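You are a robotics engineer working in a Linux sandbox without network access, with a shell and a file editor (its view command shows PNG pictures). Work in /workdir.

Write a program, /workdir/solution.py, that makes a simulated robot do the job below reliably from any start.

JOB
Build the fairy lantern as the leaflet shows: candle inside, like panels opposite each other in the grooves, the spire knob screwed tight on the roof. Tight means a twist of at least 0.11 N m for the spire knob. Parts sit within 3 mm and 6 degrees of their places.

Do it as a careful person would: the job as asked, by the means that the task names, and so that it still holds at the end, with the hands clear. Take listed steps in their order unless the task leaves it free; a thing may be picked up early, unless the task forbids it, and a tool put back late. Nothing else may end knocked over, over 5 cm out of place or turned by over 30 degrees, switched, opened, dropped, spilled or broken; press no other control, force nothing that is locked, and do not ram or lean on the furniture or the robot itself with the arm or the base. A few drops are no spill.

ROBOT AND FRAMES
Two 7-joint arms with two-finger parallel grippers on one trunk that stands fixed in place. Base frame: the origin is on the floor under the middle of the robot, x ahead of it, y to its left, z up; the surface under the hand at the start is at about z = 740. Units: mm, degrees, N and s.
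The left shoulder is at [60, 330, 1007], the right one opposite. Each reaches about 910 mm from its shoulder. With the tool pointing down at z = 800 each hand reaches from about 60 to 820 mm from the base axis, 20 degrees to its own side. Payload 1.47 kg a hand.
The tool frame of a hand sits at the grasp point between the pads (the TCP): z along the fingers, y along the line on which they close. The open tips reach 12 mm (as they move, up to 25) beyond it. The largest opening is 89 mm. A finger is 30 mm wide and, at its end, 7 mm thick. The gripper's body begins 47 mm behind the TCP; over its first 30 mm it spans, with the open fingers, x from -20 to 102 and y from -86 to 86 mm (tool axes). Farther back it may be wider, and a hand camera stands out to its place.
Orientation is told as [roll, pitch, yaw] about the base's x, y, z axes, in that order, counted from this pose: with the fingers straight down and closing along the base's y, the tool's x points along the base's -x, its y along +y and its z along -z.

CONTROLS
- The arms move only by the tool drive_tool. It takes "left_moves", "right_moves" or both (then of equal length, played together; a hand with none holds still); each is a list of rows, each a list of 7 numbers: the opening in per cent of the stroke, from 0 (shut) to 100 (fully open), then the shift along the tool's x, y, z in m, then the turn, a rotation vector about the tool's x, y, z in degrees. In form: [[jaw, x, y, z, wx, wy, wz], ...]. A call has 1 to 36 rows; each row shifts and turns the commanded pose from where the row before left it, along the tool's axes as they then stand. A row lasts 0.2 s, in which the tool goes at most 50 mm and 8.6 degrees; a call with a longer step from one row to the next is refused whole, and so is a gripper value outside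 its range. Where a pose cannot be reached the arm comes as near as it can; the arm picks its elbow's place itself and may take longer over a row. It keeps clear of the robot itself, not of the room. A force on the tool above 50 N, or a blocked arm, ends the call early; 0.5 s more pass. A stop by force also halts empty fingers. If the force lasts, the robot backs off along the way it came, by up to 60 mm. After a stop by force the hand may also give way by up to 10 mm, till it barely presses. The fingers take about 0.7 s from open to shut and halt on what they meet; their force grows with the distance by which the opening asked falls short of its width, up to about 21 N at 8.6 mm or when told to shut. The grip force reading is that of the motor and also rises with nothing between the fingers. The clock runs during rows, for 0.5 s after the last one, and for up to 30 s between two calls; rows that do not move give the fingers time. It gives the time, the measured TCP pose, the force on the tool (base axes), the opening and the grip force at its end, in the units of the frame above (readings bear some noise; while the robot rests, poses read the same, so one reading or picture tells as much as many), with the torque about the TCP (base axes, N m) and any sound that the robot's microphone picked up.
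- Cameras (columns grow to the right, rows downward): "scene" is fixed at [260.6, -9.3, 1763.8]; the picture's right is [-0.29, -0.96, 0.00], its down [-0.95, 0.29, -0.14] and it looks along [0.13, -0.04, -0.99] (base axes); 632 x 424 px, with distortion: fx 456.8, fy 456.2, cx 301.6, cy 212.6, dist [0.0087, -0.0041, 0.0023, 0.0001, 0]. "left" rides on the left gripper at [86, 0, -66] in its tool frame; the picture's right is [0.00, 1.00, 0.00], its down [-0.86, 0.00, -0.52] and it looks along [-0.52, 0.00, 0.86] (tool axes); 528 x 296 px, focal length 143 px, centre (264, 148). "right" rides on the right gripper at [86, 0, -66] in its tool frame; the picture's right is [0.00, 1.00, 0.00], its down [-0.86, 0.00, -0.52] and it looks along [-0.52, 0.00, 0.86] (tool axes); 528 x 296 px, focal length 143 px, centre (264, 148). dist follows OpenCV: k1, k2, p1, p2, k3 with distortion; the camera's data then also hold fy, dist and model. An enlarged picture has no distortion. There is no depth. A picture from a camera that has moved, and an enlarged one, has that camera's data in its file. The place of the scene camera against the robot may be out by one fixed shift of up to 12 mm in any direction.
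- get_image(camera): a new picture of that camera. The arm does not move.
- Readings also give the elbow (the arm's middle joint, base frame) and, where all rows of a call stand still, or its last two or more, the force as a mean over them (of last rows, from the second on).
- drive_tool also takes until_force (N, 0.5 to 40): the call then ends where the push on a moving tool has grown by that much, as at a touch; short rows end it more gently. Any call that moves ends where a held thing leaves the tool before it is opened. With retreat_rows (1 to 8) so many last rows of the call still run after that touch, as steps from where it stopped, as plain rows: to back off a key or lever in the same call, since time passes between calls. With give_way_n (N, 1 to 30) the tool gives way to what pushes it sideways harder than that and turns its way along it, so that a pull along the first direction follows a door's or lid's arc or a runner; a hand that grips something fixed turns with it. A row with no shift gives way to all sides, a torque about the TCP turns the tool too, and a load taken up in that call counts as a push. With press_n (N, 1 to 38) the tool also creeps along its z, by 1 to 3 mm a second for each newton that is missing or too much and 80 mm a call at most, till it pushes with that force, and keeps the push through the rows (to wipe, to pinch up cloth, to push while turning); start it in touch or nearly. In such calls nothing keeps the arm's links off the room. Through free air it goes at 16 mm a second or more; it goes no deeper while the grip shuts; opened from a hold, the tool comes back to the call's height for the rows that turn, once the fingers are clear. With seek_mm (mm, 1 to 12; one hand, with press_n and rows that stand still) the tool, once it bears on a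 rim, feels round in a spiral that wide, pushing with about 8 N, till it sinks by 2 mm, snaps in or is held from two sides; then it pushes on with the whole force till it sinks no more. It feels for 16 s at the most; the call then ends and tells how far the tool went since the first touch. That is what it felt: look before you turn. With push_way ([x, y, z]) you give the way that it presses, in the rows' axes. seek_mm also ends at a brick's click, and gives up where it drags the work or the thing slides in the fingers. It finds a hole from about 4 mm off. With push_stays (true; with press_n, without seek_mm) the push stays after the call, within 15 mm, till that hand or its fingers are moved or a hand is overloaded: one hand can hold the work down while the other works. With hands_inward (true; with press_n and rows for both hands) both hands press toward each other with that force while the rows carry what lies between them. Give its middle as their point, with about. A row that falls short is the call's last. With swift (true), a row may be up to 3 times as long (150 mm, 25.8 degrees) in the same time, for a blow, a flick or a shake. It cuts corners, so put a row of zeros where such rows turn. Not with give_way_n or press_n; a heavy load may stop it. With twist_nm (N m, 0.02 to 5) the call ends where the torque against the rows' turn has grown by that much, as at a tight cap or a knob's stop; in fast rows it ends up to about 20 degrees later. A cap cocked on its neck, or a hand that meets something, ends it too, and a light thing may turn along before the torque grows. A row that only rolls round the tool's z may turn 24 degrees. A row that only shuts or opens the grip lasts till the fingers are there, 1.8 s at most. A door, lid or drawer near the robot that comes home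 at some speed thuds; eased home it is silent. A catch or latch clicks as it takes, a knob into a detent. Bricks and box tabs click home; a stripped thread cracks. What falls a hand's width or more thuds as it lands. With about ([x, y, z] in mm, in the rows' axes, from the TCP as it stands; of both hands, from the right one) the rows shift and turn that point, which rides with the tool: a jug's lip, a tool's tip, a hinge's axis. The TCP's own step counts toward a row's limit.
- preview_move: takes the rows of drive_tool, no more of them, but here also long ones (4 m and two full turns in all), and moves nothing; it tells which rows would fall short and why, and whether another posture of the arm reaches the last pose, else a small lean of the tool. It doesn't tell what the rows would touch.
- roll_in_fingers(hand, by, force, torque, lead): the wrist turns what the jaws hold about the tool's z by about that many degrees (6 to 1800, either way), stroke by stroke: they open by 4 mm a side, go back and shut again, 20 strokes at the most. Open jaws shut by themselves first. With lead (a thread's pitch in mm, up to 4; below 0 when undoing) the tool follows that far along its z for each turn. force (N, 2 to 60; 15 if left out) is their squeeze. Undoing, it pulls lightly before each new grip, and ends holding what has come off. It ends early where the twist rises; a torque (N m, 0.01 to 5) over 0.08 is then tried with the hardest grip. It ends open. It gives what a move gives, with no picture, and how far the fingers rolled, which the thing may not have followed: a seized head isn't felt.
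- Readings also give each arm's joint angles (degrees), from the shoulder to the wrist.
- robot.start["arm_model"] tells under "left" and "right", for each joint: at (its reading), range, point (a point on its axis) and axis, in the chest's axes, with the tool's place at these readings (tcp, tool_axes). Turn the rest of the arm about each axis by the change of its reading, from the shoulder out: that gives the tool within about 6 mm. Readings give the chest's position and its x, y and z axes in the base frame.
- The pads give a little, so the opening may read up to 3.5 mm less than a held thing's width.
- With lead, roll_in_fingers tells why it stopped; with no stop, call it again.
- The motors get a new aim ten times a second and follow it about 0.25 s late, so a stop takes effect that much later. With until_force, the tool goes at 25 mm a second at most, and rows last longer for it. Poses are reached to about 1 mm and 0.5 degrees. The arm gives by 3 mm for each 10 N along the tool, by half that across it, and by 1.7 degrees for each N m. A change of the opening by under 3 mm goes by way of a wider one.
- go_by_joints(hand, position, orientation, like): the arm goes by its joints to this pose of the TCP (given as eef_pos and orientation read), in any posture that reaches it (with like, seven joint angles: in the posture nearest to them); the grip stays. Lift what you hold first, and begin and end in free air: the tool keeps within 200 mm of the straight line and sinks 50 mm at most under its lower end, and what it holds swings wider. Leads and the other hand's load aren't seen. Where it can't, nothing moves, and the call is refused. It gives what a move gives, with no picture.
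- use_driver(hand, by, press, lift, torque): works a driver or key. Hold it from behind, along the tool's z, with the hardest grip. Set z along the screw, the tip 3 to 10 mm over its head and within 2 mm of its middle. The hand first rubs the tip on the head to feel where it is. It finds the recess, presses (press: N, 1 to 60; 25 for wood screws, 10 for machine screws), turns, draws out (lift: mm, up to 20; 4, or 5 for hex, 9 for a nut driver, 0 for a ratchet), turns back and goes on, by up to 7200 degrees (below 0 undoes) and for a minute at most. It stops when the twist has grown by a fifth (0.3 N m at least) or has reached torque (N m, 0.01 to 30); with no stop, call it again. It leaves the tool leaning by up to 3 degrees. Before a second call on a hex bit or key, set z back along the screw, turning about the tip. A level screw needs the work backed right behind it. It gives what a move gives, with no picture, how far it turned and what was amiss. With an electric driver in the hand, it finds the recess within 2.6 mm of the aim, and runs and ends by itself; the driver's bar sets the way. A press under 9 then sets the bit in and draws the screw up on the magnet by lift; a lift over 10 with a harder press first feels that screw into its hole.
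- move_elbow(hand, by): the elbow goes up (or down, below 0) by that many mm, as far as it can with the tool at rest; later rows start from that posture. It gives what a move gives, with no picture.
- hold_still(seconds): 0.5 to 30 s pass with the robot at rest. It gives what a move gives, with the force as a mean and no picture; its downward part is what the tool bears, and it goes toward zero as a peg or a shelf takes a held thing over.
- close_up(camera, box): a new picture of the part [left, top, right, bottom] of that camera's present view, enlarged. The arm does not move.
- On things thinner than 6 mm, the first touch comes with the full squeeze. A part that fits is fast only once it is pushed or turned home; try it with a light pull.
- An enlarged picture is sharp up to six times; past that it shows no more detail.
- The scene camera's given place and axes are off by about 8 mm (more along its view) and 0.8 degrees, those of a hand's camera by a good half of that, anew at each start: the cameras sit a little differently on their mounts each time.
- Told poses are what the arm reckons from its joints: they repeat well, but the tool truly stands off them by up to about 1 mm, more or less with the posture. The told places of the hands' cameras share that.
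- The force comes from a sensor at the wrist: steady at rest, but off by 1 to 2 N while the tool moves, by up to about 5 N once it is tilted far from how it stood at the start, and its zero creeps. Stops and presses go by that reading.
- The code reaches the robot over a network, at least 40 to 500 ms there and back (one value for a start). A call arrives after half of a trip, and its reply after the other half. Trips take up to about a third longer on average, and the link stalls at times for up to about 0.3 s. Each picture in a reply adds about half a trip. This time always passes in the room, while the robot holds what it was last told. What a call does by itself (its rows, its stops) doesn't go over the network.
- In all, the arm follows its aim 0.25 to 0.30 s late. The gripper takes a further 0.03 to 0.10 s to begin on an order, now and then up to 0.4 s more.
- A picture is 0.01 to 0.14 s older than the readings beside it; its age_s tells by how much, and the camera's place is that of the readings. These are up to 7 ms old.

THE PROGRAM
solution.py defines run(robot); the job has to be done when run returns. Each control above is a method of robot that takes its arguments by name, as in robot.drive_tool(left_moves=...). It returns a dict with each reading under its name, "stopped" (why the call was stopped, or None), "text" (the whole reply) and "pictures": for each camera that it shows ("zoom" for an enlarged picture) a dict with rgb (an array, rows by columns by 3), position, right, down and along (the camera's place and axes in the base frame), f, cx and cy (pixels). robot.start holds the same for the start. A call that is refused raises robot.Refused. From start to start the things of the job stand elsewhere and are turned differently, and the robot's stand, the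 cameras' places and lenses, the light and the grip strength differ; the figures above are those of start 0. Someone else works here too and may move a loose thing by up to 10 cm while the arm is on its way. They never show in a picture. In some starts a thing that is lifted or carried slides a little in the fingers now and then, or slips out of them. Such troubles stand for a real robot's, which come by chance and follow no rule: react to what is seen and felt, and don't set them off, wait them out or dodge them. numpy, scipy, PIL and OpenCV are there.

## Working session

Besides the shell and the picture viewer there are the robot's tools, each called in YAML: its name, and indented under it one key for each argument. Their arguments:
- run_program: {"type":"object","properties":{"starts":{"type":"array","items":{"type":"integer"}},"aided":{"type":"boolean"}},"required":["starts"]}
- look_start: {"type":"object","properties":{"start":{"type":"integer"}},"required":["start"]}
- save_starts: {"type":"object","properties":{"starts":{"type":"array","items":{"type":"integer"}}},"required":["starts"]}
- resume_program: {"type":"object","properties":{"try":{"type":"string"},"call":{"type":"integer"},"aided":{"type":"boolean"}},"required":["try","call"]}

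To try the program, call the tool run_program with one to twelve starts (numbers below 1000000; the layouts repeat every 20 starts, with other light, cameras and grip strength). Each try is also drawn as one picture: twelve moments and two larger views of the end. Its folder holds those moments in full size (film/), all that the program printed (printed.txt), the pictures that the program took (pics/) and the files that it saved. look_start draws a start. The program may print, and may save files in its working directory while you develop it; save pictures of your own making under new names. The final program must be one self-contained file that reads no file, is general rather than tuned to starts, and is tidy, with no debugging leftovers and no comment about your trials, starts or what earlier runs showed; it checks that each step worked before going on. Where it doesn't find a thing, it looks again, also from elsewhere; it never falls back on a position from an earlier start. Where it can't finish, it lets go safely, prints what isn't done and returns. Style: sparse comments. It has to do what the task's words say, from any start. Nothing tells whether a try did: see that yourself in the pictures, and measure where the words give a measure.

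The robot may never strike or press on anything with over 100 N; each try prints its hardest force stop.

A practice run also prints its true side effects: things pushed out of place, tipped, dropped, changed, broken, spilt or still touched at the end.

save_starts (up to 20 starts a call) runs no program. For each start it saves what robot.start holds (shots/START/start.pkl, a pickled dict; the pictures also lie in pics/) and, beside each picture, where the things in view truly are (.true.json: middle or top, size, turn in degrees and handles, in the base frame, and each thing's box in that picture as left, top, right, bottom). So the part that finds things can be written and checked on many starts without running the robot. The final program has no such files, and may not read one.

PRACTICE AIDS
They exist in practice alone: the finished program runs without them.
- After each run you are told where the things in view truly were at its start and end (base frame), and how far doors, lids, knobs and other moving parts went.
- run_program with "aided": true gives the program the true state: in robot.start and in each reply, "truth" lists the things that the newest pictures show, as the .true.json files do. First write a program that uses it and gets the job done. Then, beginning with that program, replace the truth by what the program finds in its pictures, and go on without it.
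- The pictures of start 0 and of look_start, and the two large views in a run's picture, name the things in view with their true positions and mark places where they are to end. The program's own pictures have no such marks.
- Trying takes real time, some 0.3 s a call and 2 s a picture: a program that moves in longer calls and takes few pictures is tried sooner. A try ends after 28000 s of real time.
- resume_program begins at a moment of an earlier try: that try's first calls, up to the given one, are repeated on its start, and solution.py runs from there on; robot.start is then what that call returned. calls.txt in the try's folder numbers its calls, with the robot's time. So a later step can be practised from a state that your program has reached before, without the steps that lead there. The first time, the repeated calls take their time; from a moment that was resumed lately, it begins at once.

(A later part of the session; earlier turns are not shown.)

View /workdir/pics/m1.png

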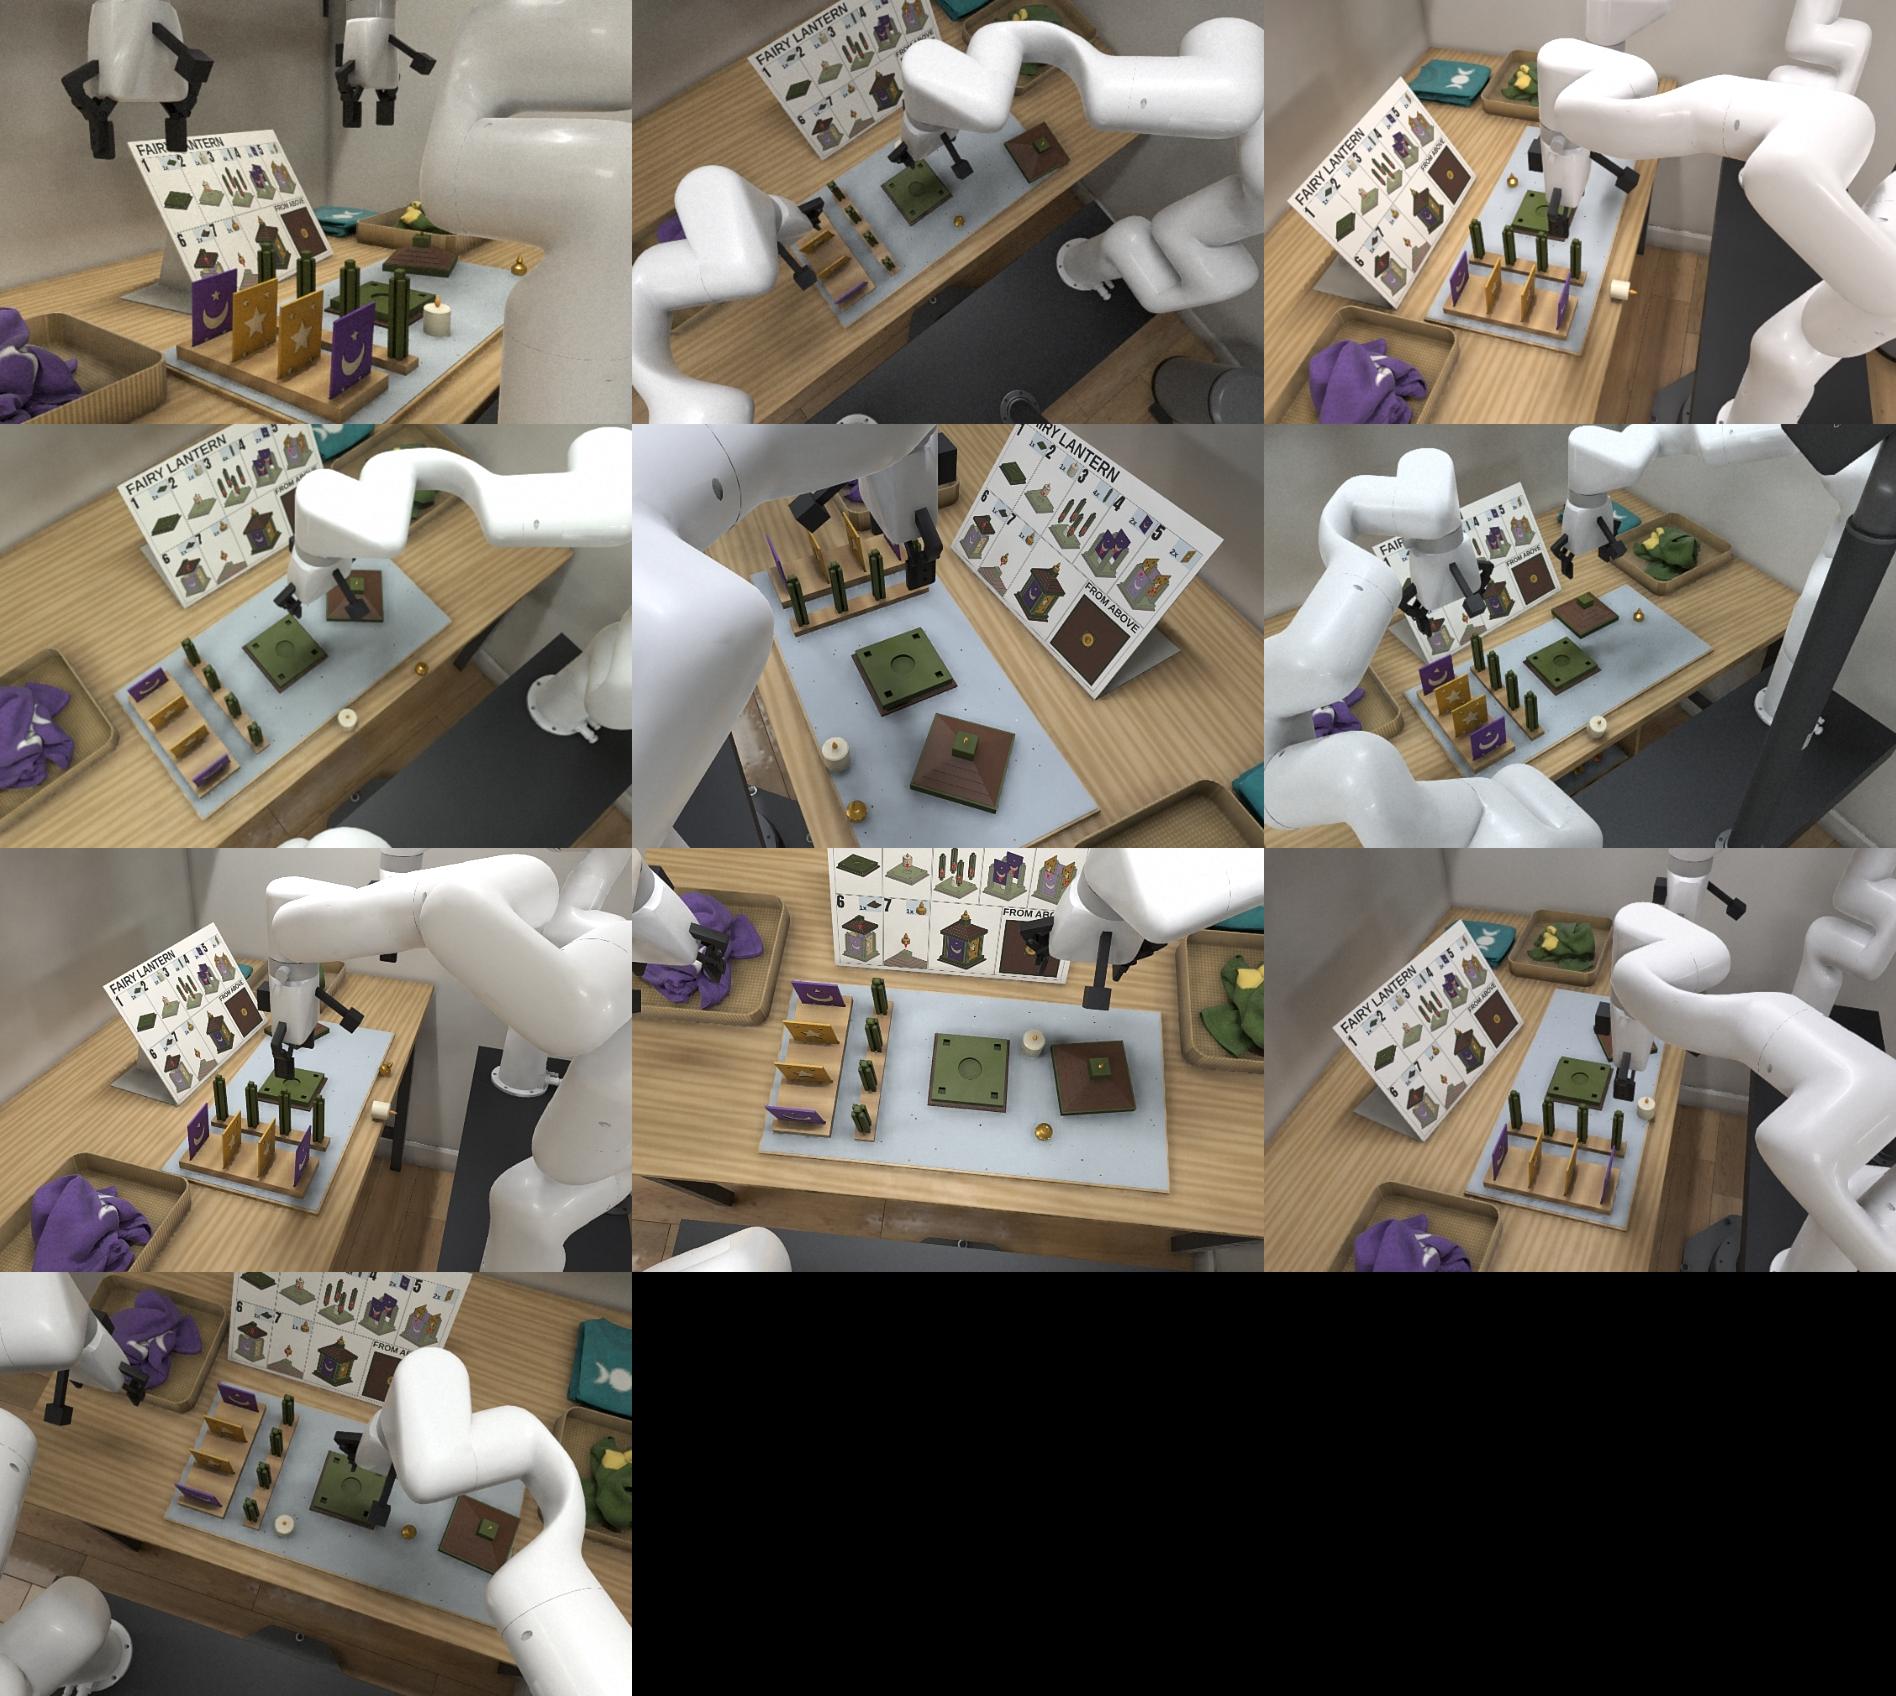

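```bash
cd /workdir; mkdir -p dev; cat > dev/lib0.py <<'E'
import numpy as np, cv2, pickle, time
from scipy.spatial.transform import Rotation as Rot
R0=np.diag([-1.,1.,-1.])
def rz(a): return Rot.from_euler('z',a,degrees=True).as_matrix()
def ry(a): return Rot.from_euler('y',a,degrees=True).as_matrix()
def rx(a): return Rot.from_euler('x',a,degrees=True).as_matrix()
def down(yaw,pitch=0.): return rz(yaw)@ry(pitch)@R0
class Arm:
    def __init__(s,robot,side):
        s.r=robot; s.side=side; s.jaw=100.; s.take(robot.start)
    def take(s,d):
        s.d=d; s.p=np.array(d[s.side+'_eef_pos'],float)
        s.R=Rot.from_euler('xyz',d[s.side+'_orientation'],degrees=True).as_matrix()@R0
        s.F=np.array(d[s.side+'_wrist_force']); s.open=d[s.side+'_opening']; s.q=d[s.side+'_joint angles']
        return d
    def rows(s,p,R,step=45.,turn=8.,jaw=None,n=None):
        jaw=s.jaw if jaw is None else jaw
        dp=np.array(p,float)-s.p; w=Rot.from_matrix(s.R.T@R).as_rotvec(degrees=True)
        n=n or max(1,int(np.ceil(max(np.linalg.norm(dp)/step,np.linalg.norm(w)/turn))))
        out=[];Rc=s.R.copy();dR=Rot.from_rotvec(w/n,degrees=True).as_matrix()
        for i in range(n):
            out.append([float(jaw)]+list(map(float,Rc.T@dp/n/1000))+list(map(float,w/n))); Rc=Rc@dR
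        return out
    def drive(s,rows,**k):
        for i in range(0,len(rows),36):
            d=s.take(s.r.drive_tool(**{s.side+'_moves':rows[i:i+36]},**k))
            if d['stopped']: break
        return d
    def go(s,p,R=None,step=45.,turn=8.,jaw=None,**k):
        R=s.R if R is None else R
        if jaw is not None: s.jaw=jaw
        d=s.drive(s.rows(p,R,step,turn),**k)
        print(s.side,'go',np.round(p,1),'->',s.p,d[s.side+'_orientation'],'F',s.F,'open',s.open,'q',s.q,'t',d['t'],d['stopped'])
        return d
    def grip(s,jaw):
        s.jaw=jaw; d=s.drive([[float(jaw),0,0,0,0,0,0]])
        print(s.side,'grip',jaw,s.open,d[s.side+'_finger_force'],'F',s.F,d['t']); return d
    def zoom(s,box): return s.r.close_up(camera=s.side,box=[int(v) for v in box])['pictures']['zoom']
    def pic(s): return s.r.get_image(camera=s.side)['pictures'][s.side]
def proj(c,P):
    d=np.array(P,float)-np.array(c['position']); z=d@np.array(c['along'])
    return np.stack([c['cx']+c['f']*(d@np.array(c['right']))/z,c['cy']+c['f']*(d@np.array(c['down']))/z],-1)
def zoom_at(a,P,w=88,h=None):
    c=dict(position=a.p+a.R@[86,0,-66],right=a.R@[0,1,0],down=a.R@[-.856,0,-.517],along=a.R@[-.517,0,.856],f=143,cx=264,cy=148)
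    u,v=proj(c,P); h=h or w*296/528
    u=np.clip(u,w/2,528-w/2); v=np.clip(v,h/2,296-h/2)
    return a.zoom([u-w/2,v-h/2,u+w/2,v+h/2])
E
cat dev/lib0.py > solution.py; cat >> solution.py <<'E'
def run(robot):
    L=Arm(robot,'left'); R=Arm(robot,'right')
    print(robot.start.get('truth'))
    d=L.go([380,400,1050],down(0)); print(d['text']); print(d.keys(), d['pictures'].keys())
    R.go([620,30,1040],down(0,-30))
    z=zoom_at(R,[774,68,873],330); print({k:v for k,v in z.items() if k!='rgb'},z['rgb'].shape)
    z=zoom_at(R,[760,160,920],150)
    z=zoom_at(R,[780,0,920],150)
    z=zoom_at(R,[730,120,810],150)
    R.go([520,-15,880],down(0))
    R.pic()
    z=zoom_at(R,[445,-15,771],150,150); print({k:v for k,v in z.items() if k!='rgb'},z['rgb'].shape)
    R.go([560,-205,880],down(0))
    z=zoom_at(R,[531,-205,790],150,150)
    R.go([490,-333,840],down(0))
    z=zoom_at(R,[475,-333,770],88)
    R.go([330,-199,840],down(0))
    z=zoom_at(R,[289,-199,777],88)
    R.go([330,-300,1000],down(0))
    for x in (330,400,470,540):
        L.go([x+86,145,920],down(0))
        zoom_at(L,[x,145,860],60,60)
    L.go([330,145,920],down(0)); zoom_at(L,[330,145,820],100,100)
    L.go([330,247,920],down(0)); zoom_at(L,[330,247,820],150,150)
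    L.go([430,247,920],down(-90)); L.pic(); zoom_at(L,[430,247,820],150,150)
E
```

```text
(no output)
```

run_program:
  starts: [0]
  aided: true

```text
start 0: the program ran to its end; ended at 33 s after 31 calls; force stops 0; side effects: none; picture: runs/002_start0/film.png
truly, at the start (base frame, mm): electric candle middle [289.0, -199.0, 777.0], turned -52.0 degrees; grooved post middle [330.0, 145.0, 813.0], turned -90.0 degrees; grooved post middle [400.0, 145.0, 813.0], turned -90.0 degrees; grooved post middle [470.0, 145.0, 813.0], turned -90.0 degrees; grooved post middle [540.0, 145.0, 813.0], turned -90.0 degrees; moon panel middle [327.0, 247.0, 803.0], turned -90.0 degrees; star panel middle [397.0, 247.0, 803.0], turned -90.0 degrees; moon panel middle [537.0, 247.0, 803.0], turned -90.0 degrees; star panel middle [467.0, 247.0, 803.0], turned -90.0 degrees; lantern roof middle [531.0, -205.0, 785.0], turned 75.0 degrees; spire knob middle [475.0, -333.0, 770.0], turned -38.0 degrees; lantern base middle [445.0, -15.0, 761.0], turned -90.0 degrees; lantern project board middle [435.0, -15.0, 754.0], turned -90.0 degrees; lantern leaflet middle [774.0, 68.0, 873.0], turned -82.0 degrees; purple t-shirt middle [625.0, 494.0, 775.0], its own corners (two of the hem, then the upper outer ends) [[668.0, 494.0, 745.0], [625.0, 510.0, 745.0], [576.0, 574.0, 745.0], [635.0, 388.0, 747.0]], the middle of its top edge [574.0, 470.0, 745.0], 20% lying open
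truly, at the end (base frame, mm): electric candle middle [289.0, -199.0, 777.0], turned -52.0 degrees; grooved post middle [330.0, 145.0, 813.0], turned -90.0 degrees; grooved post middle [400.0, 145.0, 813.0], turned -90.0 degrees; grooved post middle [470.0, 145.0, 813.0], turned -90.0 degrees; grooved post middle [540.0, 145.0, 813.0], turned -90.0 degrees; moon panel middle [327.0, 247.0, 803.0], turned -90.0 degrees; star panel middle [397.0, 247.0, 803.0], turned -90.0 degrees; moon panel middle [537.0, 247.0, 803.0], turned -90.0 degrees; star panel middle [467.0, 247.0, 803.0], turned -90.0 degrees; lantern roof middle [531.0, -205.0, 785.0], turned 75.0 degrees; spire knob middle [475.0, -333.0, 770.0], turned -38.0 degrees; lantern project board middle [435.0, -15.0, 754.0], turned -90.0 degrees; lantern base middle [445.0, -15.0, 761.0], turned -90.0 degrees; purple t-shirt middle [625.0, 494.0, 775.0], its own corners (two of the hem, then the upper outer ends) [[668.0, 494.0, 745.0], [625.0, 510.0, 745.0], [576.0, 574.0, 745.0], [635.0, 388.0, 747.0]], the middle of its top edge [574.0, 470.0, 745.0], 20% lying open; shirt basket middle [620.0, 490.0, 765.0], turned -90.0 degrees; lantern leaflet middle [774.0, 68.0, 873.0], turned -82.0 degrees
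ht go [ 620   30 1040] -> [ 619.7   29.3 1041. ] [0.0, -30.0, -0.2] F [-0.5 -0.2  0. ] open 88.8 q [79.6, 28.2, -53.2, 89.9, 7.5, 46.9, -148.7] t 5.1 None
{'position': array([ 513.2,   29.5, 1054.6]), 'right': array([ 0.0042,  1.    , -0.0012]), 'down': array([ 0.4831, -0.001 ,  0.8756]), 'along': array([ 0.8756, -0.0043, -0.4831]), 'f': 228.8, 'cx': 236.8, 'cy': 172.8, 'age_s': 0.052} (296, 528, 3)
right go [520 -15 880] -> [520.4 -14.1 879.1] [0.2, -0.1, 0.2] F [ 0.2  0.2 -0.3] open 88.8 q [71.3, 28.2, -43.0, 102.7, 22.6, 57.8, -160.8] t 7.9 None
{'position': array([435.4, -15.6, 944.7]), 'right': array([-0.0031,  1.    ,  0.0027]), 'down': array([0.855 , 0.0012, 0.5187]), 'along': array([ 0.5187,  0.0039, -0.855 ]), 'f': 282.2, 'cx': 266.0, 'cy': 292.1, 'age_s': 0.022} (296, 528, 3)
right go [ 560 -205  880] -> [ 559.4 -204.1  879.3] [-0.1, 0.1, 0.1] F [-0.1  0.   0. ] open 88.8 q [49.3, 17.7, -37.7, 113.9, 13.4, 52.8, -175.5] t 10.5 None
right go [ 490 -333  840] -> [ 489.9 -334.2  841.7] [-0.2, 0.1, -0.1] F [ 0.   0.1 -0.2] open 88.8 q [-47.0, 5.3, 46.6, 135.3, -6.2, 41.3, -175.8] t 13.0 None
right go [ 330 -199  840] -> [ 329.9 -199.5  840.2] [-0.1, -0.3, -0.2] F [0.6 0.  0. ] open 88.8 q [-112.2, 28.3, 134.7, 159.8, -29.0, 44.6, -132.2] t 15.3 None
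right go [ 330 -300 1000] -> [ 331.6 -299.9  999.6] [0.4, 0.0, 0.4] F [0.  0.1 0.4] open 88.8 q [-124.4, 53.5, 144.4, 144.8, -27.8, 83.4, -144.5] t 17.2 None
left go [416 145 920] -> [415.6 146.8 919.8] [0.0, 0.0, 0.0] F [-0.2  0.1  0.1] open 88.8 q [55.8, -11.2, -27.6, 135.8, -6.4, 54.4, -147.7] t 19.9 None
left go [486 145 920] -> [485.3 143.8 919.8] [0.0, 0.0, 0.0] F [ 0.  -0.1  0. ] open 88.8 q [54.1, 2.3, -30.7, 122.7, 1.4, 55.3, -157.5] t 21.8 None
left go [556 145 920] -> [556.2 145.4 919.5] [0.0, 0.2, -0.1] F [-0.2 -0.4  0. ] open 88.8 q [48.1, 16.0, -30.5, 107.3, 9.4, 59.3, -166.2] t 22.9 None
left go [626 145 920] -> [625.8 144.9 921.7] [0.0, -0.2, 0.0] F [0.  0.1 0.2] open 88.8 q [42.2, 29.3, -30.6, 89.2, 15.8, 65.6, -171.6] t 24.8 None
left go [330 145 920] -> [329.8 145.2 919.5] [0.0, -0.1, 0.1] F [ 0.   0.  -0.3] open 88.8 q [57.8, -26.9, -22.2, 149.0, -11.9, 56.7, -135.4] t 27.0 None
left go [330 247 920] -> [329.9 246.4 920.2] [0.0, -0.1, 0.1] F [-0.1  0.   0. ] open 88.8 q [47.6, -40.2, -28.4, 155.6, -20.3, 62.5, -145.0] t 29.1 None
left go [430 247 920] -> [408.5 246.5 921.2] [0.0, 0.2, -72.3] F [-0.1  0.2 -0.1] open 88.8 q [128.5, -115.5, -49.0, 134.2, -81.2, 136.6, -175.4] t 32.6 None
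```

```bash
cd /workdir; ls runs/002_start0 runs/002_start0/*/; cat runs/002_start0/printed.txt | cut -c1-600 | head -40; cat runs/002_start0/calls.txt | cut -c1-200
```

```text
runs/002_start0:
calls.txt
film
film.png
pics
printed.txt
solution.py

runs/002_start0/film/:
00_0s.png
01_5s.png
02_5s.png
03_11s.png
04_11s.png
05_17s.png
06_17s.png
07_23s.png
08_23s.png
09_29s.png
10_29s.png
11_33s.png

runs/002_start0/pics/:
000_left.json
000_left.png
000_right.json
000_right.png
000_scene.json
000_scene.png
004_zoom.json
004_zoom.png
005_zoom.json
005_zoom.png
006_zoom.json
006_zoom.png
007_zoom.json
007_zoom.png
009_right.json
009_right.png
010_zoom.json
010_zoom.png
013_zoom.json
013_zoom.png
015_zoom.json
015_zoom.png
017_zoom.json
017_zoom.png
021_zoom.json
021_zoom.png
023_zoom.json
023_zoom.png
026_zoom.json
026_zoom.png
028_zoom.json
028_zoom.png
030_zoom.json
030_zoom.png
033_zoom.json
033_zoom.png
035_left.json
035_left.png
036_zoom.json
036_zoom.png
[{'name': 'electric candle', 'centre': [289.0, -199.0, 777.0], 'size': [37.0, 37.0, 53.0], 'yaw': -52.0, 'tilt': 0, 'foot_top_z': [751.0, 804.0]}, {'name': 'grooved post', 'centre': [330.0, 145.0, 813.0], 'size': [18.0, 18.0, 120.0], 'yaw': -90.0, 'tilt': 0, 'foot_top_z': [753.0, 873.0]}, {'name': 'grooved post', 'centre': [400.0, 145.0, 813.0], 'size': [18.0, 18.0, 120.0], 'yaw': -90.0, 'tilt': 0, 'foot_top_z': [753.0, 873.0]}, {'name': 'grooved post', 'centre': [470.0, 145.0, 813.0], 'size': [18.0, 18.0, 120.0], 'yaw': -90.0, 'tilt': 0, 'foot_top_z': [753.0, 873.0]}, {'name': 'grooved post',
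left go [ 380  400 1050] -> [ 380.9  399.3 1050.5] [0.0, 0.0, 0.0] F [0.  0.  0.1] open 88.8 q [35.7, -38.3, -35.0, 129.7, -21.0, 83.6, -170.7] t 2.3 None
t: 2.3
left_eef_pos: [380.9, 399.3, 1050.5]
left_orientation: [0.0, 0.0, 0.0]
left_wrist_force: [0.0, 0.0, 0.1]
left_moment: [0.0, 0.01, -0.01]
left_opening: 88.8
left_finger_force: 0.1
left_joint angles: [35.7, -38.3, -35.0, 129.7, -21.0, 83.6, -170.7]
left_elbow: [-41.9, 441.1, 1264.1]
right_eef_pos: [428.6, -175.9, 1054.9]
right_orientation: [0.0, -0.1, 0.0]
right_wrist_force: [-0.1, -0.1, -0.1]
right_moment: [0.02, -0.01, -0.01]
right_opening: 88.8
right_finger_force: 0.0
right_joint angles: [83.8, -26.5, -49.4, 117.8, -20.2, 80.8, -139.1]
right_elbow: [88.9, -434.1, 1284.1]
left joints allow a turn about the tool's z of: [60.0, -360.0]
chest position: [-0.2, -0.2, 1007.0]
chest axes: [[1.0, 0.0, 0.0], [0.0, 1.0, 0.0], [0.0, 0.0, 1.0]]
dict_keys(['stopped', 'text', 't', 'left_eef_pos', 'left_orientation', 'left_wrist_force', 'left_moment', 'left_opening', 'left_finger_force', 'left_joint angles', 'left_elbow', 'right_eef_pos', 'right_orientation', 'right_wrist_force', 'right_moment', 'right_opening', 'right_finger_force', 'right_joint angles', 'right_elbow', "left joints allow a turn about the tool's z of", 'chest position', 'chest axes', 'truth', 'pictures']) dict_keys([])
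right go [ 620   30 1040] -> [ 619.7   29.3 1041. ] [0.0, -30.0, -0.2] F [-0.5 -0.2  0. ] open 88.8 q [79.6, 28.2, -53.2, 89.9, 7.5, 46.9, -148.7] t 5.1 None
{'position': array([ 513.2,   29.5, 1054.6]), 'right': array([ 0.0042,  1.    , -0.0012]), 'down': array([ 0.4831, -0.001 ,  0.8756]), 'along': array([ 0.8756, -0.0043, -0.4831]), 'f': 228.8, 'cx': 236.8, 'cy': 172.8, 'age_s': 0.052} (296, 528, 3)
right go [520 -15 880] -> [520.4 -14.1 879.1] [0.2, -0.1, 0.2] F [ 0.2  0.2 -0.3] open 88.8 q [71.3, 28.2, -43.0, 102.7, 22.6, 57.8, -160.8] t 7.9 None
{'position': array([435.4, -15.6, 944.7]), 'right': array([-0.0031,  1.    ,  0.0027]), 'down': array([0.855 , 0.0012, 0.5187]), 'along': array([ 0.5187,  0.0039, -0.855 ]), 'f': 282.2, 'cx': 266.0, 'cy': 292.1, 'age_s': 0.022} (296, 528, 3)
right go [ 560 -205  880] -> [ 559.4 -204.1  879.3] [-0.1, 0.1, 0.1] F [-0.1  0.   0. ] open 88.8 q [49.3, 17.7, -37.7, 113.9, 13.4, 52.8, -175.5] t 10.5 None
right go [ 490 -333  840] -> [ 489.9 -334.2  841.7] [-0.2, 0.1, -0.1] F [ 0.   0.1 -0.2] open 88.8 q [-47.0, 5.3, 46.6, 135.3, -6.2, 41.3, -175.8] t 13.0 None
right go [ 330 -199  840] -> [ 329.9 -199.5  840.2] [-0.1, -0.3, -0.2] F [0.6 0.  0. ] open 88.8 q [-112.2, 28.3, 134.7, 159.8, -29.0, 44.6, -132.2] t 15.3 None
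right go [ 330 -300 1000] -> [ 331.6 -299.9  999.6] [0.4, 0.0, 0.4] F [0.  0.1 0.4] open 88.8 q [-124.4, 53.5, 144.4, 144.8, -27.8, 83.4, -144.5] t 17.2 None
left go [416 145 920] -> [415.6 146.8 919.8] [0.0, 0.0, 0.0] F [-0.2  0.1  0.1] open 88.8 q [55.8, -11.2, -27.6, 135.8, -6.4, 54.4, -147.7] t 19.9 None
left go [486 145 920] -> [485.3 143.8 919.8] [0.0, 0.0, 0.0] F [ 0.  -0.1  0. ] open 88.8 q [54.1, 2.3, -30.7, 122.7, 1.4, 55.3, -157.5] t 21.8 None
left go [556 145 920] -> [556.2 145.4 919.5] [0.0, 0.2, -0.1] F [-0.2 -0.4  0. ] open 88.8 q [48.1, 16.0, -30.5, 107.3, 9.4, 59.3, -166.2] t 22.9 None
left go [626 145 920] -> [625.8 144.9 921.7] [0.0, -0.2, 0.0] F [0.  0.1 0.2] open 88.8 q [42.2, 29.3, -30.6, 89.2, 15.8, 65.6, -171.6] t 24.8 None
left go [330 145 920] -> [329.8 145.2 919.5] [0.0, -0.1, 0.1] F [ 0.   0.  -0.3] open 88.8 q [57.8, -26.9, -22.2, 149.0, -11.9, 56.7, -135.4] t 27.0 None
left go [330 247 920] -> [329.9 246.4 920.2] [0.0, -0.1, 0.1] F [-0.1  0.   0. ] open 88.8 q [47.6, -40.2, -28.4, 155.6, -20.3, 62.5, -145.0] t 29.1 None
left go [430 247 920] -> [408.5 246.5 921.2] [0.0, 0.2, -72.3] F [-0.1  0.2 -0.1] open 88.8 q [128.5, -115.5, -49.0, 134.2, -81.2, 136.6, -175.4] t 32.6 None
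1 2.3 s drive_tool
2 5.1 s drive_tool
3 5.2 s close_up
4 5.3 s close_up
5 5.4 s close_up
6 5.5 s close_up
7 7.9 s drive_tool
8 8.0 s get_image
9 8.1 s close_up
10 10.5 s drive_tool
11 10.6 s close_up
12 13.0 s drive_tool
13 13.1 s close_up
14 15.3 s drive_tool
15 15.5 s close_up
16 17.2 s drive_tool
17 19.9 s drive_tool
18 20.0 s close_up
19 21.8 s drive_tool
20 21.9 s close_up
21 22.9 s drive_tool
22 23.0 s close_up
23 24.8 s drive_tool
24 24.9 s close_up
25 27.0 s drive_tool
26 27.1 s close_up
27 29.1 s drive_tool
28 29.2 s close_up
29 32.6 s drive_tool
30 32.7 s get_image
31 32.8 s close_up
```

```bash
cd /workdir; cat > dev/mont.py <<'E'
import sys
from PIL import Image, ImageDraw
def mont(files,out,cols=2,scale=1.0):
    ims=[Image.open(f).convert('RGB') for f in files]
    ims=[i.resize((int(i.width*scale),int(i.height*scale)),Image.LANCZOS) for i in ims]
    w=max(i.width for i in ims);h=max(i.height for i in ims)
    M=Image.new('RGB',(w*cols,h*((len(ims)+cols-1)//cols)))
    for k,i in enumerate(ims):
        ImageDraw.Draw(i).text((3,3),files[k].split('/')[-1],fill=(255,0,0))
        M.paste(i,((k%cols)*w,(k//cols)*h))
    M.save(out)
if __name__=='__main__':
    mont(sys.argv[4:],sys.argv[1],int(sys.argv[2]),float(sys.argv[3]))
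E
cd runs/002_start0/pics; python3 /workdir/dev/mont.py /workdir/pics/a.png 2 1.6 004_zoom.png 005_zoom.png 006_zoom.png 007_zoom.png;  python3 /workdir/dev/mont.py /workdir/pics/b.png 3 1.1 009_right.png 01?_zoom.png 02?_zoom.png 03?_zoom.png
```

```text
(no output)
```

View /workdir/pics/a.png

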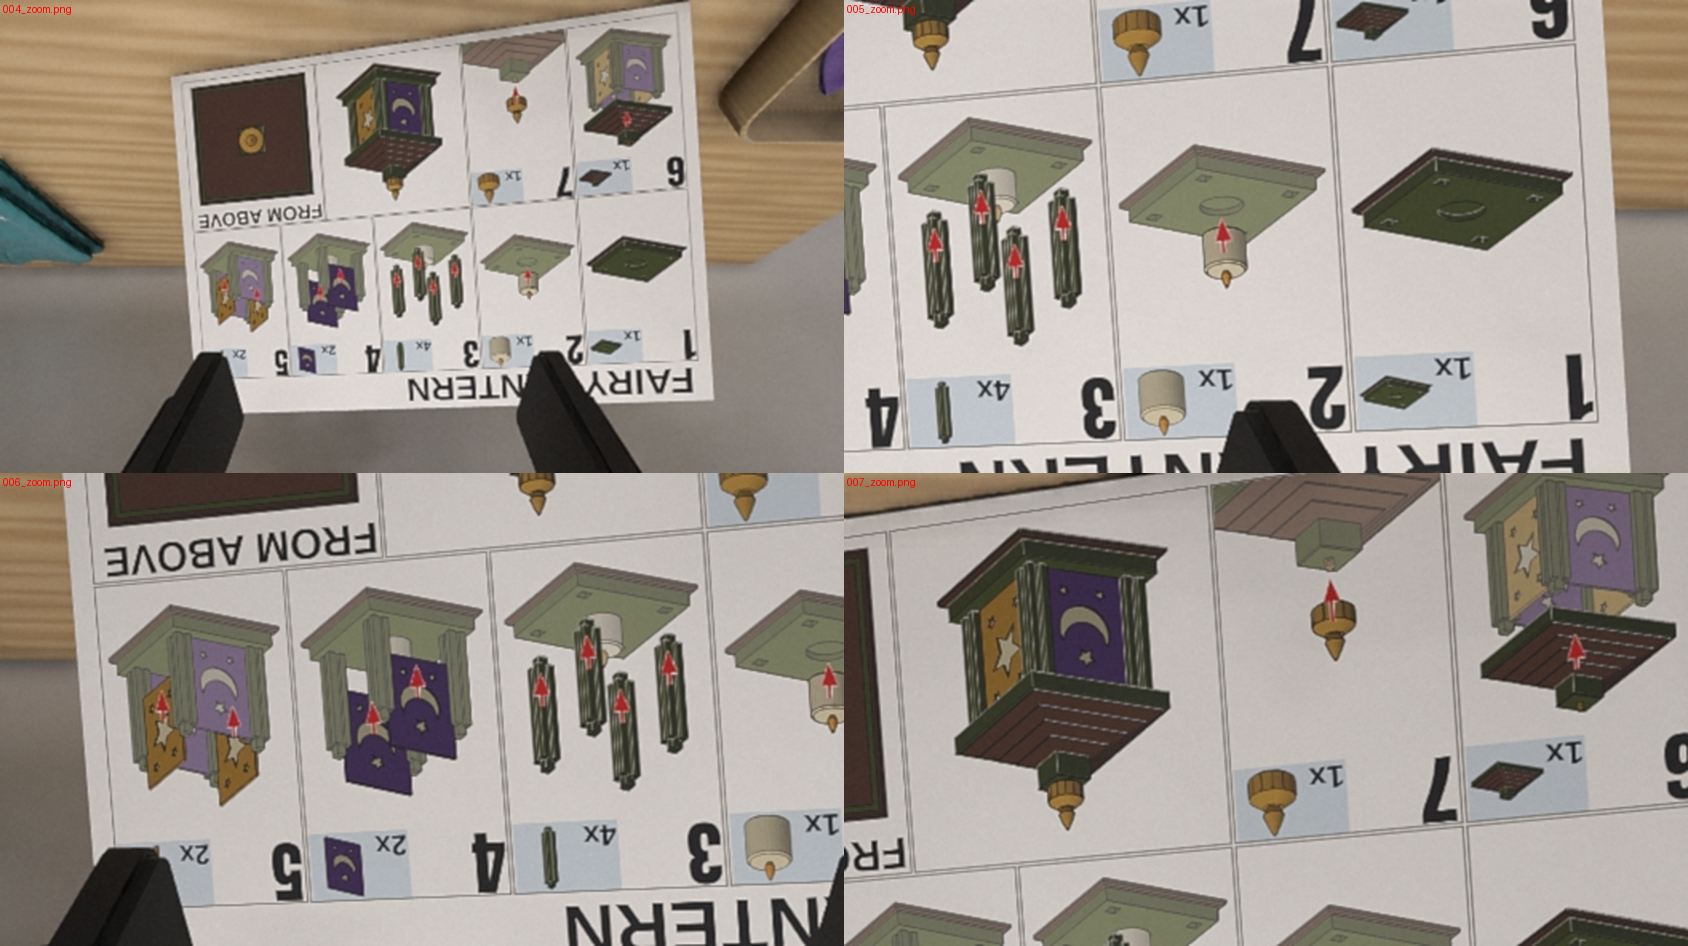

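View /workdir/pics/b.png

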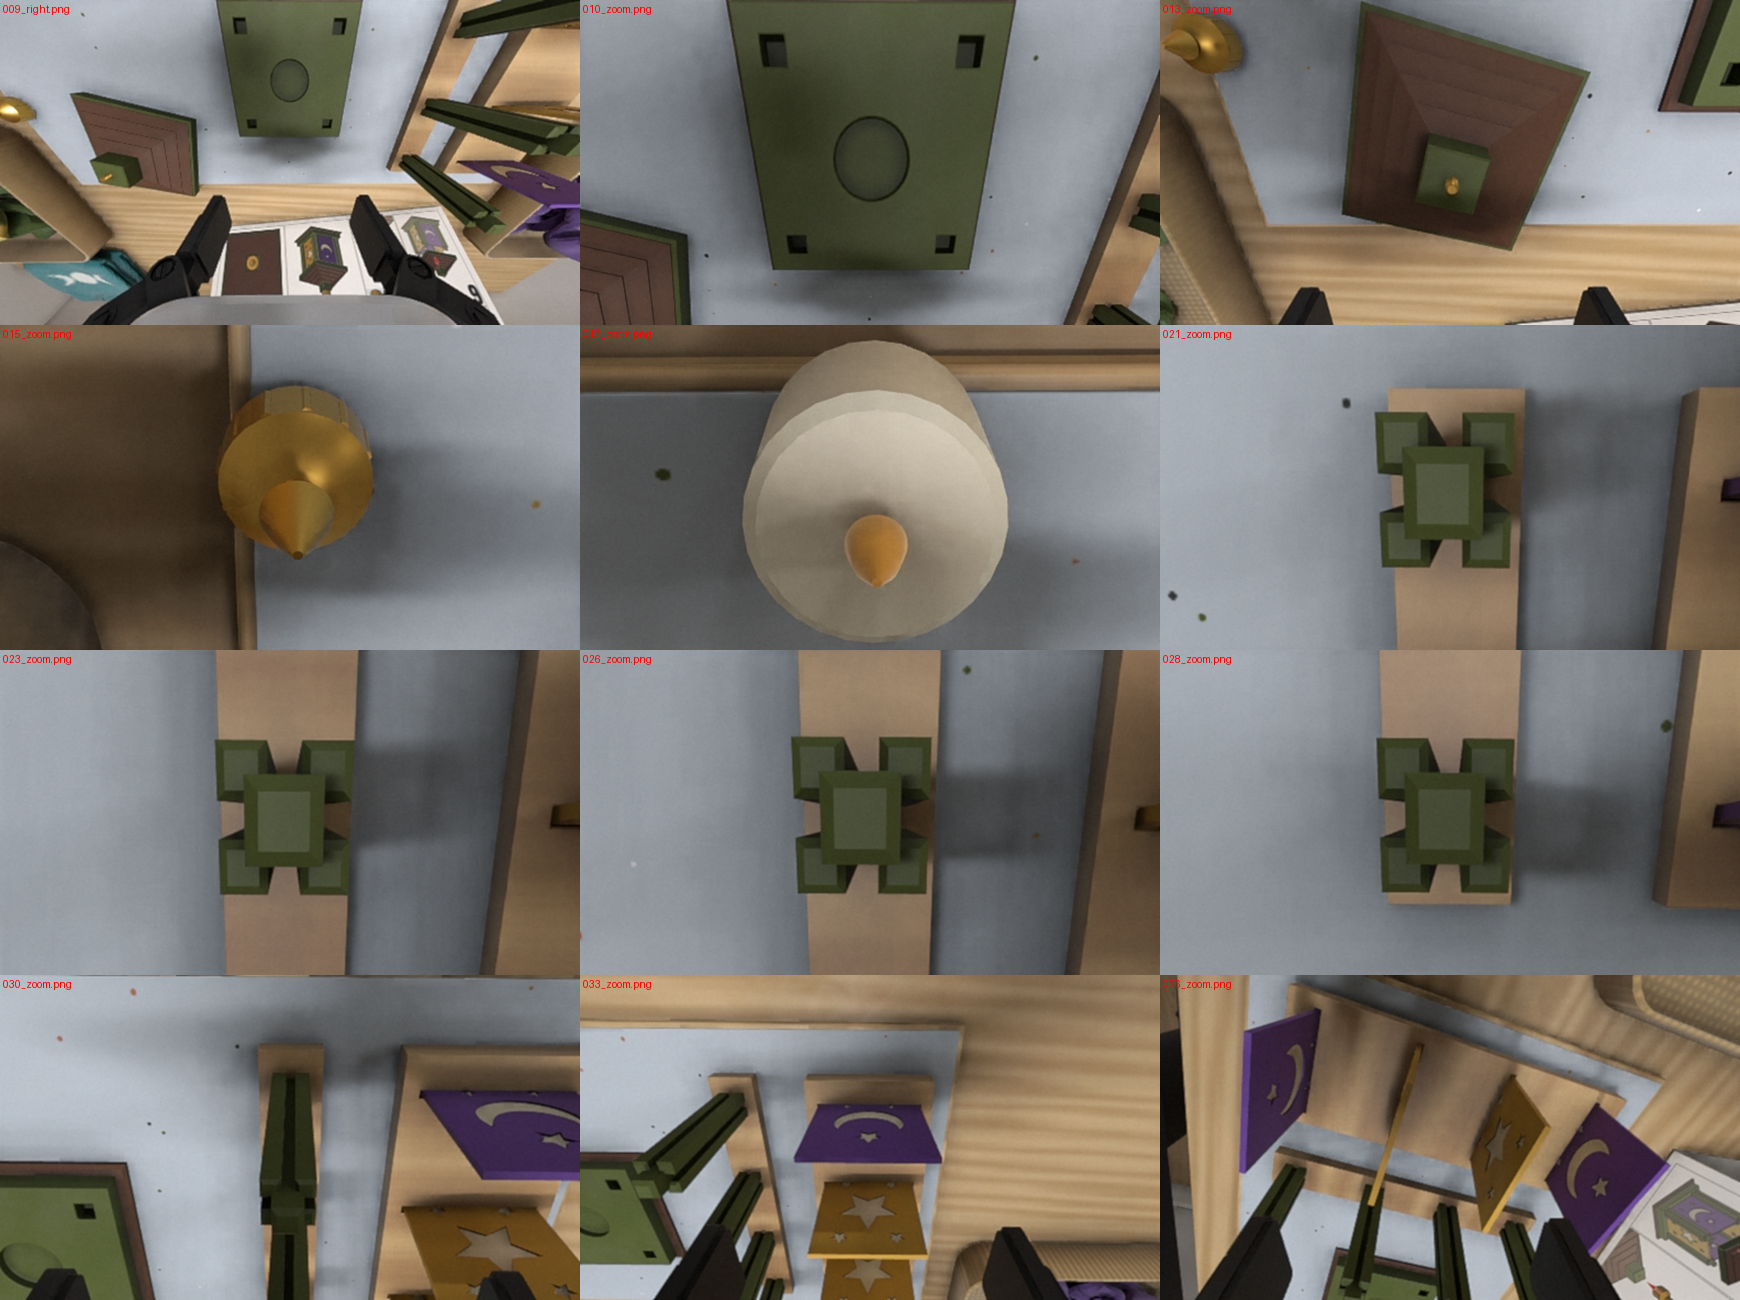

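View /workdir/runs/002_start0/film.png

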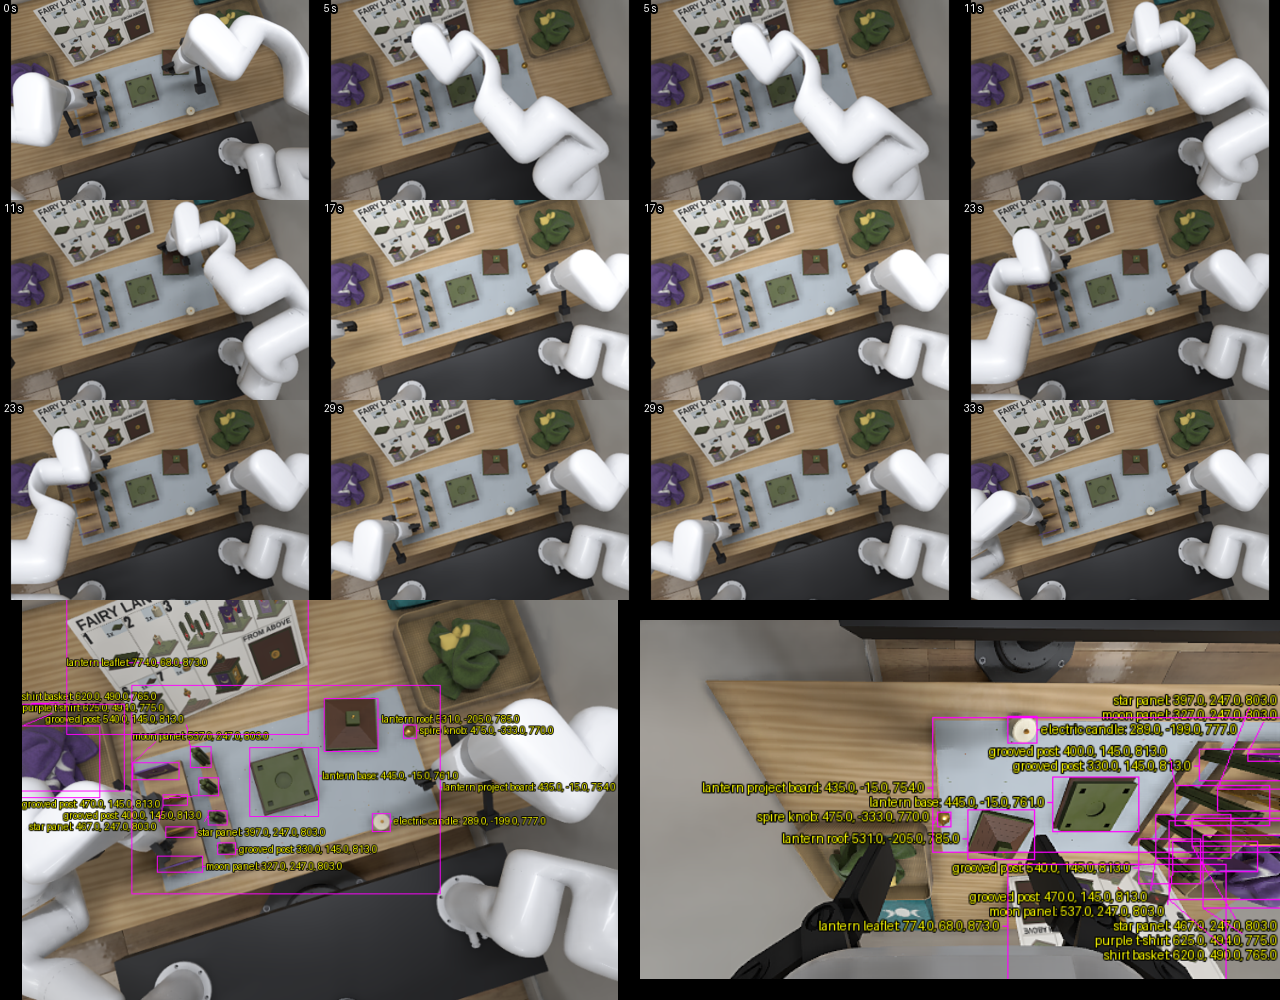

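```bash
cd /workdir; python3 -c "
import json
for c in ['left','right','scene']:
  print(c,[ (t['name'],[k for k in t if k not in ('name','centre','size','yaw','tilt','foot_top_z','box')]) for t in json.load(open(f'shots/0/pics/000_{c}.true.json'))['things']])
import pickle
d=pickle.load(open('shots/0/start.pkl','rb'))
print({k:v for k,v in d['pictures']['scene'].items() if k!='rgb'})
print({k:v for k,v in d['pictures']['left'].items() if k!='rgb'})
for s in range(20):
  d=pickle.load(open(f'shots/{s}/start.pkl','rb'))
  print(s,[ (d['pictures'][c]['f'],d['pictures'][c]['cx'],d['pictures'][c]['cy'],d['pictures'][c]['rgb'].shape, d['pictures'][c].get('dist')) for c in ('left','right')], d['pictures']['scene']['f'],d['pictures']['scene']['rgb'].shape, d['arm_model']['left']['point'][0])
"; head -c 3000 runs/002_start0/printed.txt | tail -c 1500
```

```text
left [('electric candle', []), ('grooved post', []), ('grooved post', []), ('grooved post', []), ('grooved post', []), ('moon panel', []), ('star panel', []), ('moon panel', []), ('star panel', []), ('lantern roof', []), ('spire knob', []), ('lantern base', []), ('lantern project board', []), ('lantern leaflet', []), ('purple t-shirt', ['corners', 'top_z', 'own_corners', 'lies_open', 'neck'])]
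right [('electric candle', []), ('grooved post', []), ('grooved post', []), ('grooved post', []), ('grooved post', []), ('moon panel', []), ('star panel', []), ('moon panel', []), ('star panel', []), ('lantern roof', []), ('spire knob', []), ('lantern base', []), ('lantern project board', []), ('lantern leaflet', []), ('purple t-shirt', ['corners', 'top_z', 'own_corners', 'lies_open', 'neck'])]
scene [('electric candle', []), ('grooved post', []), ('grooved post', []), ('grooved post', []), ('grooved post', []), ('moon panel', []), ('star panel', []), ('moon panel', []), ('star panel', []), ('lantern roof', []), ('spire knob', []), ('lantern base', []), ('lantern project board', []), ('lantern leaflet', []), ('purple t-shirt', ['corners', 'top_z', 'own_corners', 'lies_open', 'neck'])]
{'position': array([ 260.6,   -9.3, 1763.8]), 'right': array([-0.2908, -0.9568,  0.    ]), 'down': array([-0.9479,  0.2881, -0.1361]), 'along': array([ 0.1302, -0.0396, -0.9907]), 'f': 456.8, 'cx': 301.6, 'cy': 212.6, 'fy': 456.2, 'dist': array([ 0.0087, -0.0041,  0.0023,  0.0001,  0.    ]), 'model': 'radial', 'age_s': 0.07}
{'position': array([ 328.1,  204.2, 1105.8]), 'right': array([3.e-04, 1.e+00, 1.e-04]), 'down': array([ 8.560e-01, -3.000e-04,  5.171e-01]), 'along': array([ 5.171e-01, -1.000e-04, -8.560e-01]), 'f': 143.0, 'cx': 264.0, 'cy': 148.0, 'age_s': 0.027}
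0 [(143.0, 264.0, 148.0, (296, 528, 3), None), (143.0, 264.0, 148.0, (296, 528, 3), None)] 456.8 (424, 632, 3) [60.0, 330.0, 0.0]
1 [(143.0, 264.0, 148.0, (296, 528, 3), None), (143.0, 264.0, 148.0, (296, 528, 3), None)] 585.8 (424, 632, 3) [60.0, 330.0, 0.0]
2 [(143.0, 264.0, 148.0, (296, 528, 3), None), (143.0, 264.0, 148.0, (296, 528, 3), None)] 585.8 (424, 632, 3) [60.0, 330.0, 0.0]
3 [(143.0, 264.0, 148.0, (296, 528, 3), None), (143.0, 264.0, 148.0, (296, 528, 3), None)] 413.5 (424, 632, 3) [60.0, 330.0, 0.0]
4 [(143.0, 264.0, 148.0, (296, 528, 3), None), (143.0, 264.0, 148.0, (296, 528, 3), None)] 585.8 (424, 632, 3) [60.0, 330.0, 0.0]
5 [(143.0, 264.0, 148.0, (296, 528, 3), None), (143.0, 264.0, 148.0, (296, 528, 3), None)] 585.8 (424, 632, 3) [60.0, 330.0, 0.0]
6 [(143.0, 264.0, 148.0, (296, 528, 3), None), (143.0, 264.0, 148.0, (296, 528, 3), None)] 515.0 (424, 632, 3) [60.0, 330.0, 0.0]
7 [(143.0, 264.0, 148.0, (296, 528, 3), None), (143.0, 264.0, 148.0, (296, 528, 3), None)] 499.9 (424, 632, 3) [60.0, 330.0, 0.0]
8 [(143.0, 264.0, 148.0, (296, 528, 3), None), (143.0, 264.0, 148.0, (296, 528, 3), None)] 585.8 (424, 632, 3) [60.0, 330.0, 0.0]
9 [(143.0, 264.0, 148.0, (296, 528, 3), None), (143.0, 264.0, 148.0, (296, 528, 3), None)] 585.8 (424, 632, 3) [60.0, 330.0, 0.0]
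10 [(143.0, 264.0, 148.0, (296, 528, 3), None), (143.0, 264.0, 148.0, (296, 528, 3), None)] 585.8 (424, 632, 3) [60.0, 330.0, 0.0]
11 [(143.0, 264.0, 148.0, (296, 528, 3), None), (143.0, 264.0, 148.0, (296, 528, 3), None)] 408.1 (424, 632, 3) [60.0, 330.0, 0.0]
12 [(143.0, 264.0, 148.0, (296, 528, 3), None), (143.0, 264.0, 148.0, (296, 528, 3), None)] 585.8 (424, 632, 3) [60.0, 330.0, 0.0]
13 [(143.0, 264.0, 148.0, (296, 528, 3), None), (143.0, 264.0, 148.0, (296, 528, 3), None)] 579.2 (424, 632, 3) [60.0, 330.0, 0.0]
14 [(143.0, 264.0, 148.0, (296, 528, 3), None), (143.0, 264.0, 148.0, (296, 528, 3), None)] 585.8 (424, 632, 3) [60.0, 330.0, 0.0]
15 [(143.0, 264.0, 148.0, (296, 528, 3), None), (143.0, 264.0, 148.0, (296, 528, 3), None)] 585.8 (424, 632, 3) [60.0, 330.0, 0.0]
16 [(143.0, 264.0, 148.0, (296, 528, 3), None), (143.0, 264.0, 148.0, (296, 528, 3), None)] 585.8 (424, 632, 3) [60.0, 330.0, 0.0]
17 [(143.0, 264.0, 148.0, (296, 528, 3), None), (143.0, 264.0, 148.0, (296, 528, 3), None)] 585.8 (424, 632, 3) [60.0, 330.0, 0.0]
18 [(143.0, 264.0, 148.0, (296, 528, 3), None), (143.0, 264.0, 148.0, (296, 528, 3), None)] 585.8 (424, 632, 3) [60.0, 330.0, 0.0]
19 [(143.0, 264.0, 148.0, (296, 528, 3), None), (143.0, 264.0, 148.0, (296, 528, 3), None)] 517.8 (424, 632, 3) [60.0, 330.0, 0.0]
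0], 'yaw': -38.0, 'tilt': 0, 'foot_top_z': [751.0, 789.0]}, {'name': 'lantern base', 'centre': [445.0, -15.0, 761.0], 'size': [130.0, 130.0, 20.0], 'yaw': -90.0, 'tilt': 0, 'foot_top_z': [751.0, 771.0]}, {'name': 'lantern project board', 'centre': [435.0, -15.0, 754.0], 'size': [660.0, 320.0, 29.0], 'yaw': -90.0, 'tilt': 0, 'foot_top_z': [740.0, 769.0]}, {'name': 'lantern leaflet', 'centre': [774.0, 68.0, 873.0], 'size': [420.0, 193.0, 265.0], 'yaw': -82.0, 'tilt': 0, 'foot_top_z': [740.0, 1005.0]}, {'name': 'purple t-shirt', 'centre': [625.0, 494.0, 775.0], 'corners': [[518.0, 465.0, 750.0], [645.0, 380.0, 757.0], [714.0, 490.0, 770.0], [584.0, 600.0, 746.0]], 'top_z': 840.0, 'own_corners': [[668.0, 494.0, 745.0], [625.0, 510.0, 745.0], [576.0, 574.0, 745.0], [635.0, 388.0, 747.0]], 'lies_open': 0.2, 'neck': [574.0, 470.0, 745.0]}]
left go [ 380  400 1050] -> [ 380.9  399.3 1050.5] [0.0, 0.0, 0.0] F [0.  0.  0.1] open 88.8 q [35.7, -38.3, -35.0, 129.7, -21.0, 83.6, -170.7] t 2.3 None
t: 2.3
left_eef_pos: [380.9, 399.3, 1050.5]
left_orientation: [0.0, 0.0, 0.0]
left_wrist_force: [0.0, 0.0, 0.1]
left_moment: [0.0, 0.01, -0.01]
left_opening: 88.8
left_finger_force: 0.1
left_joint angles: [35.7, -38.3, -35.0, 129.7, -21.0, 83.6, -170.7]
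left_elbow: [-41.9, 441.1, 1264.1]
right_eef_pos: [428.6, -175.9, 1054.9]
right_orientation: [0.0, -0.1, 0.0]
right_wrist_force: [-0.1, -0.1, -0.1]
right_moment: [0.02, -0.01, -0.01]
right_opening: 88.8
right_finger_force: 0.0
right_joint angles:
```

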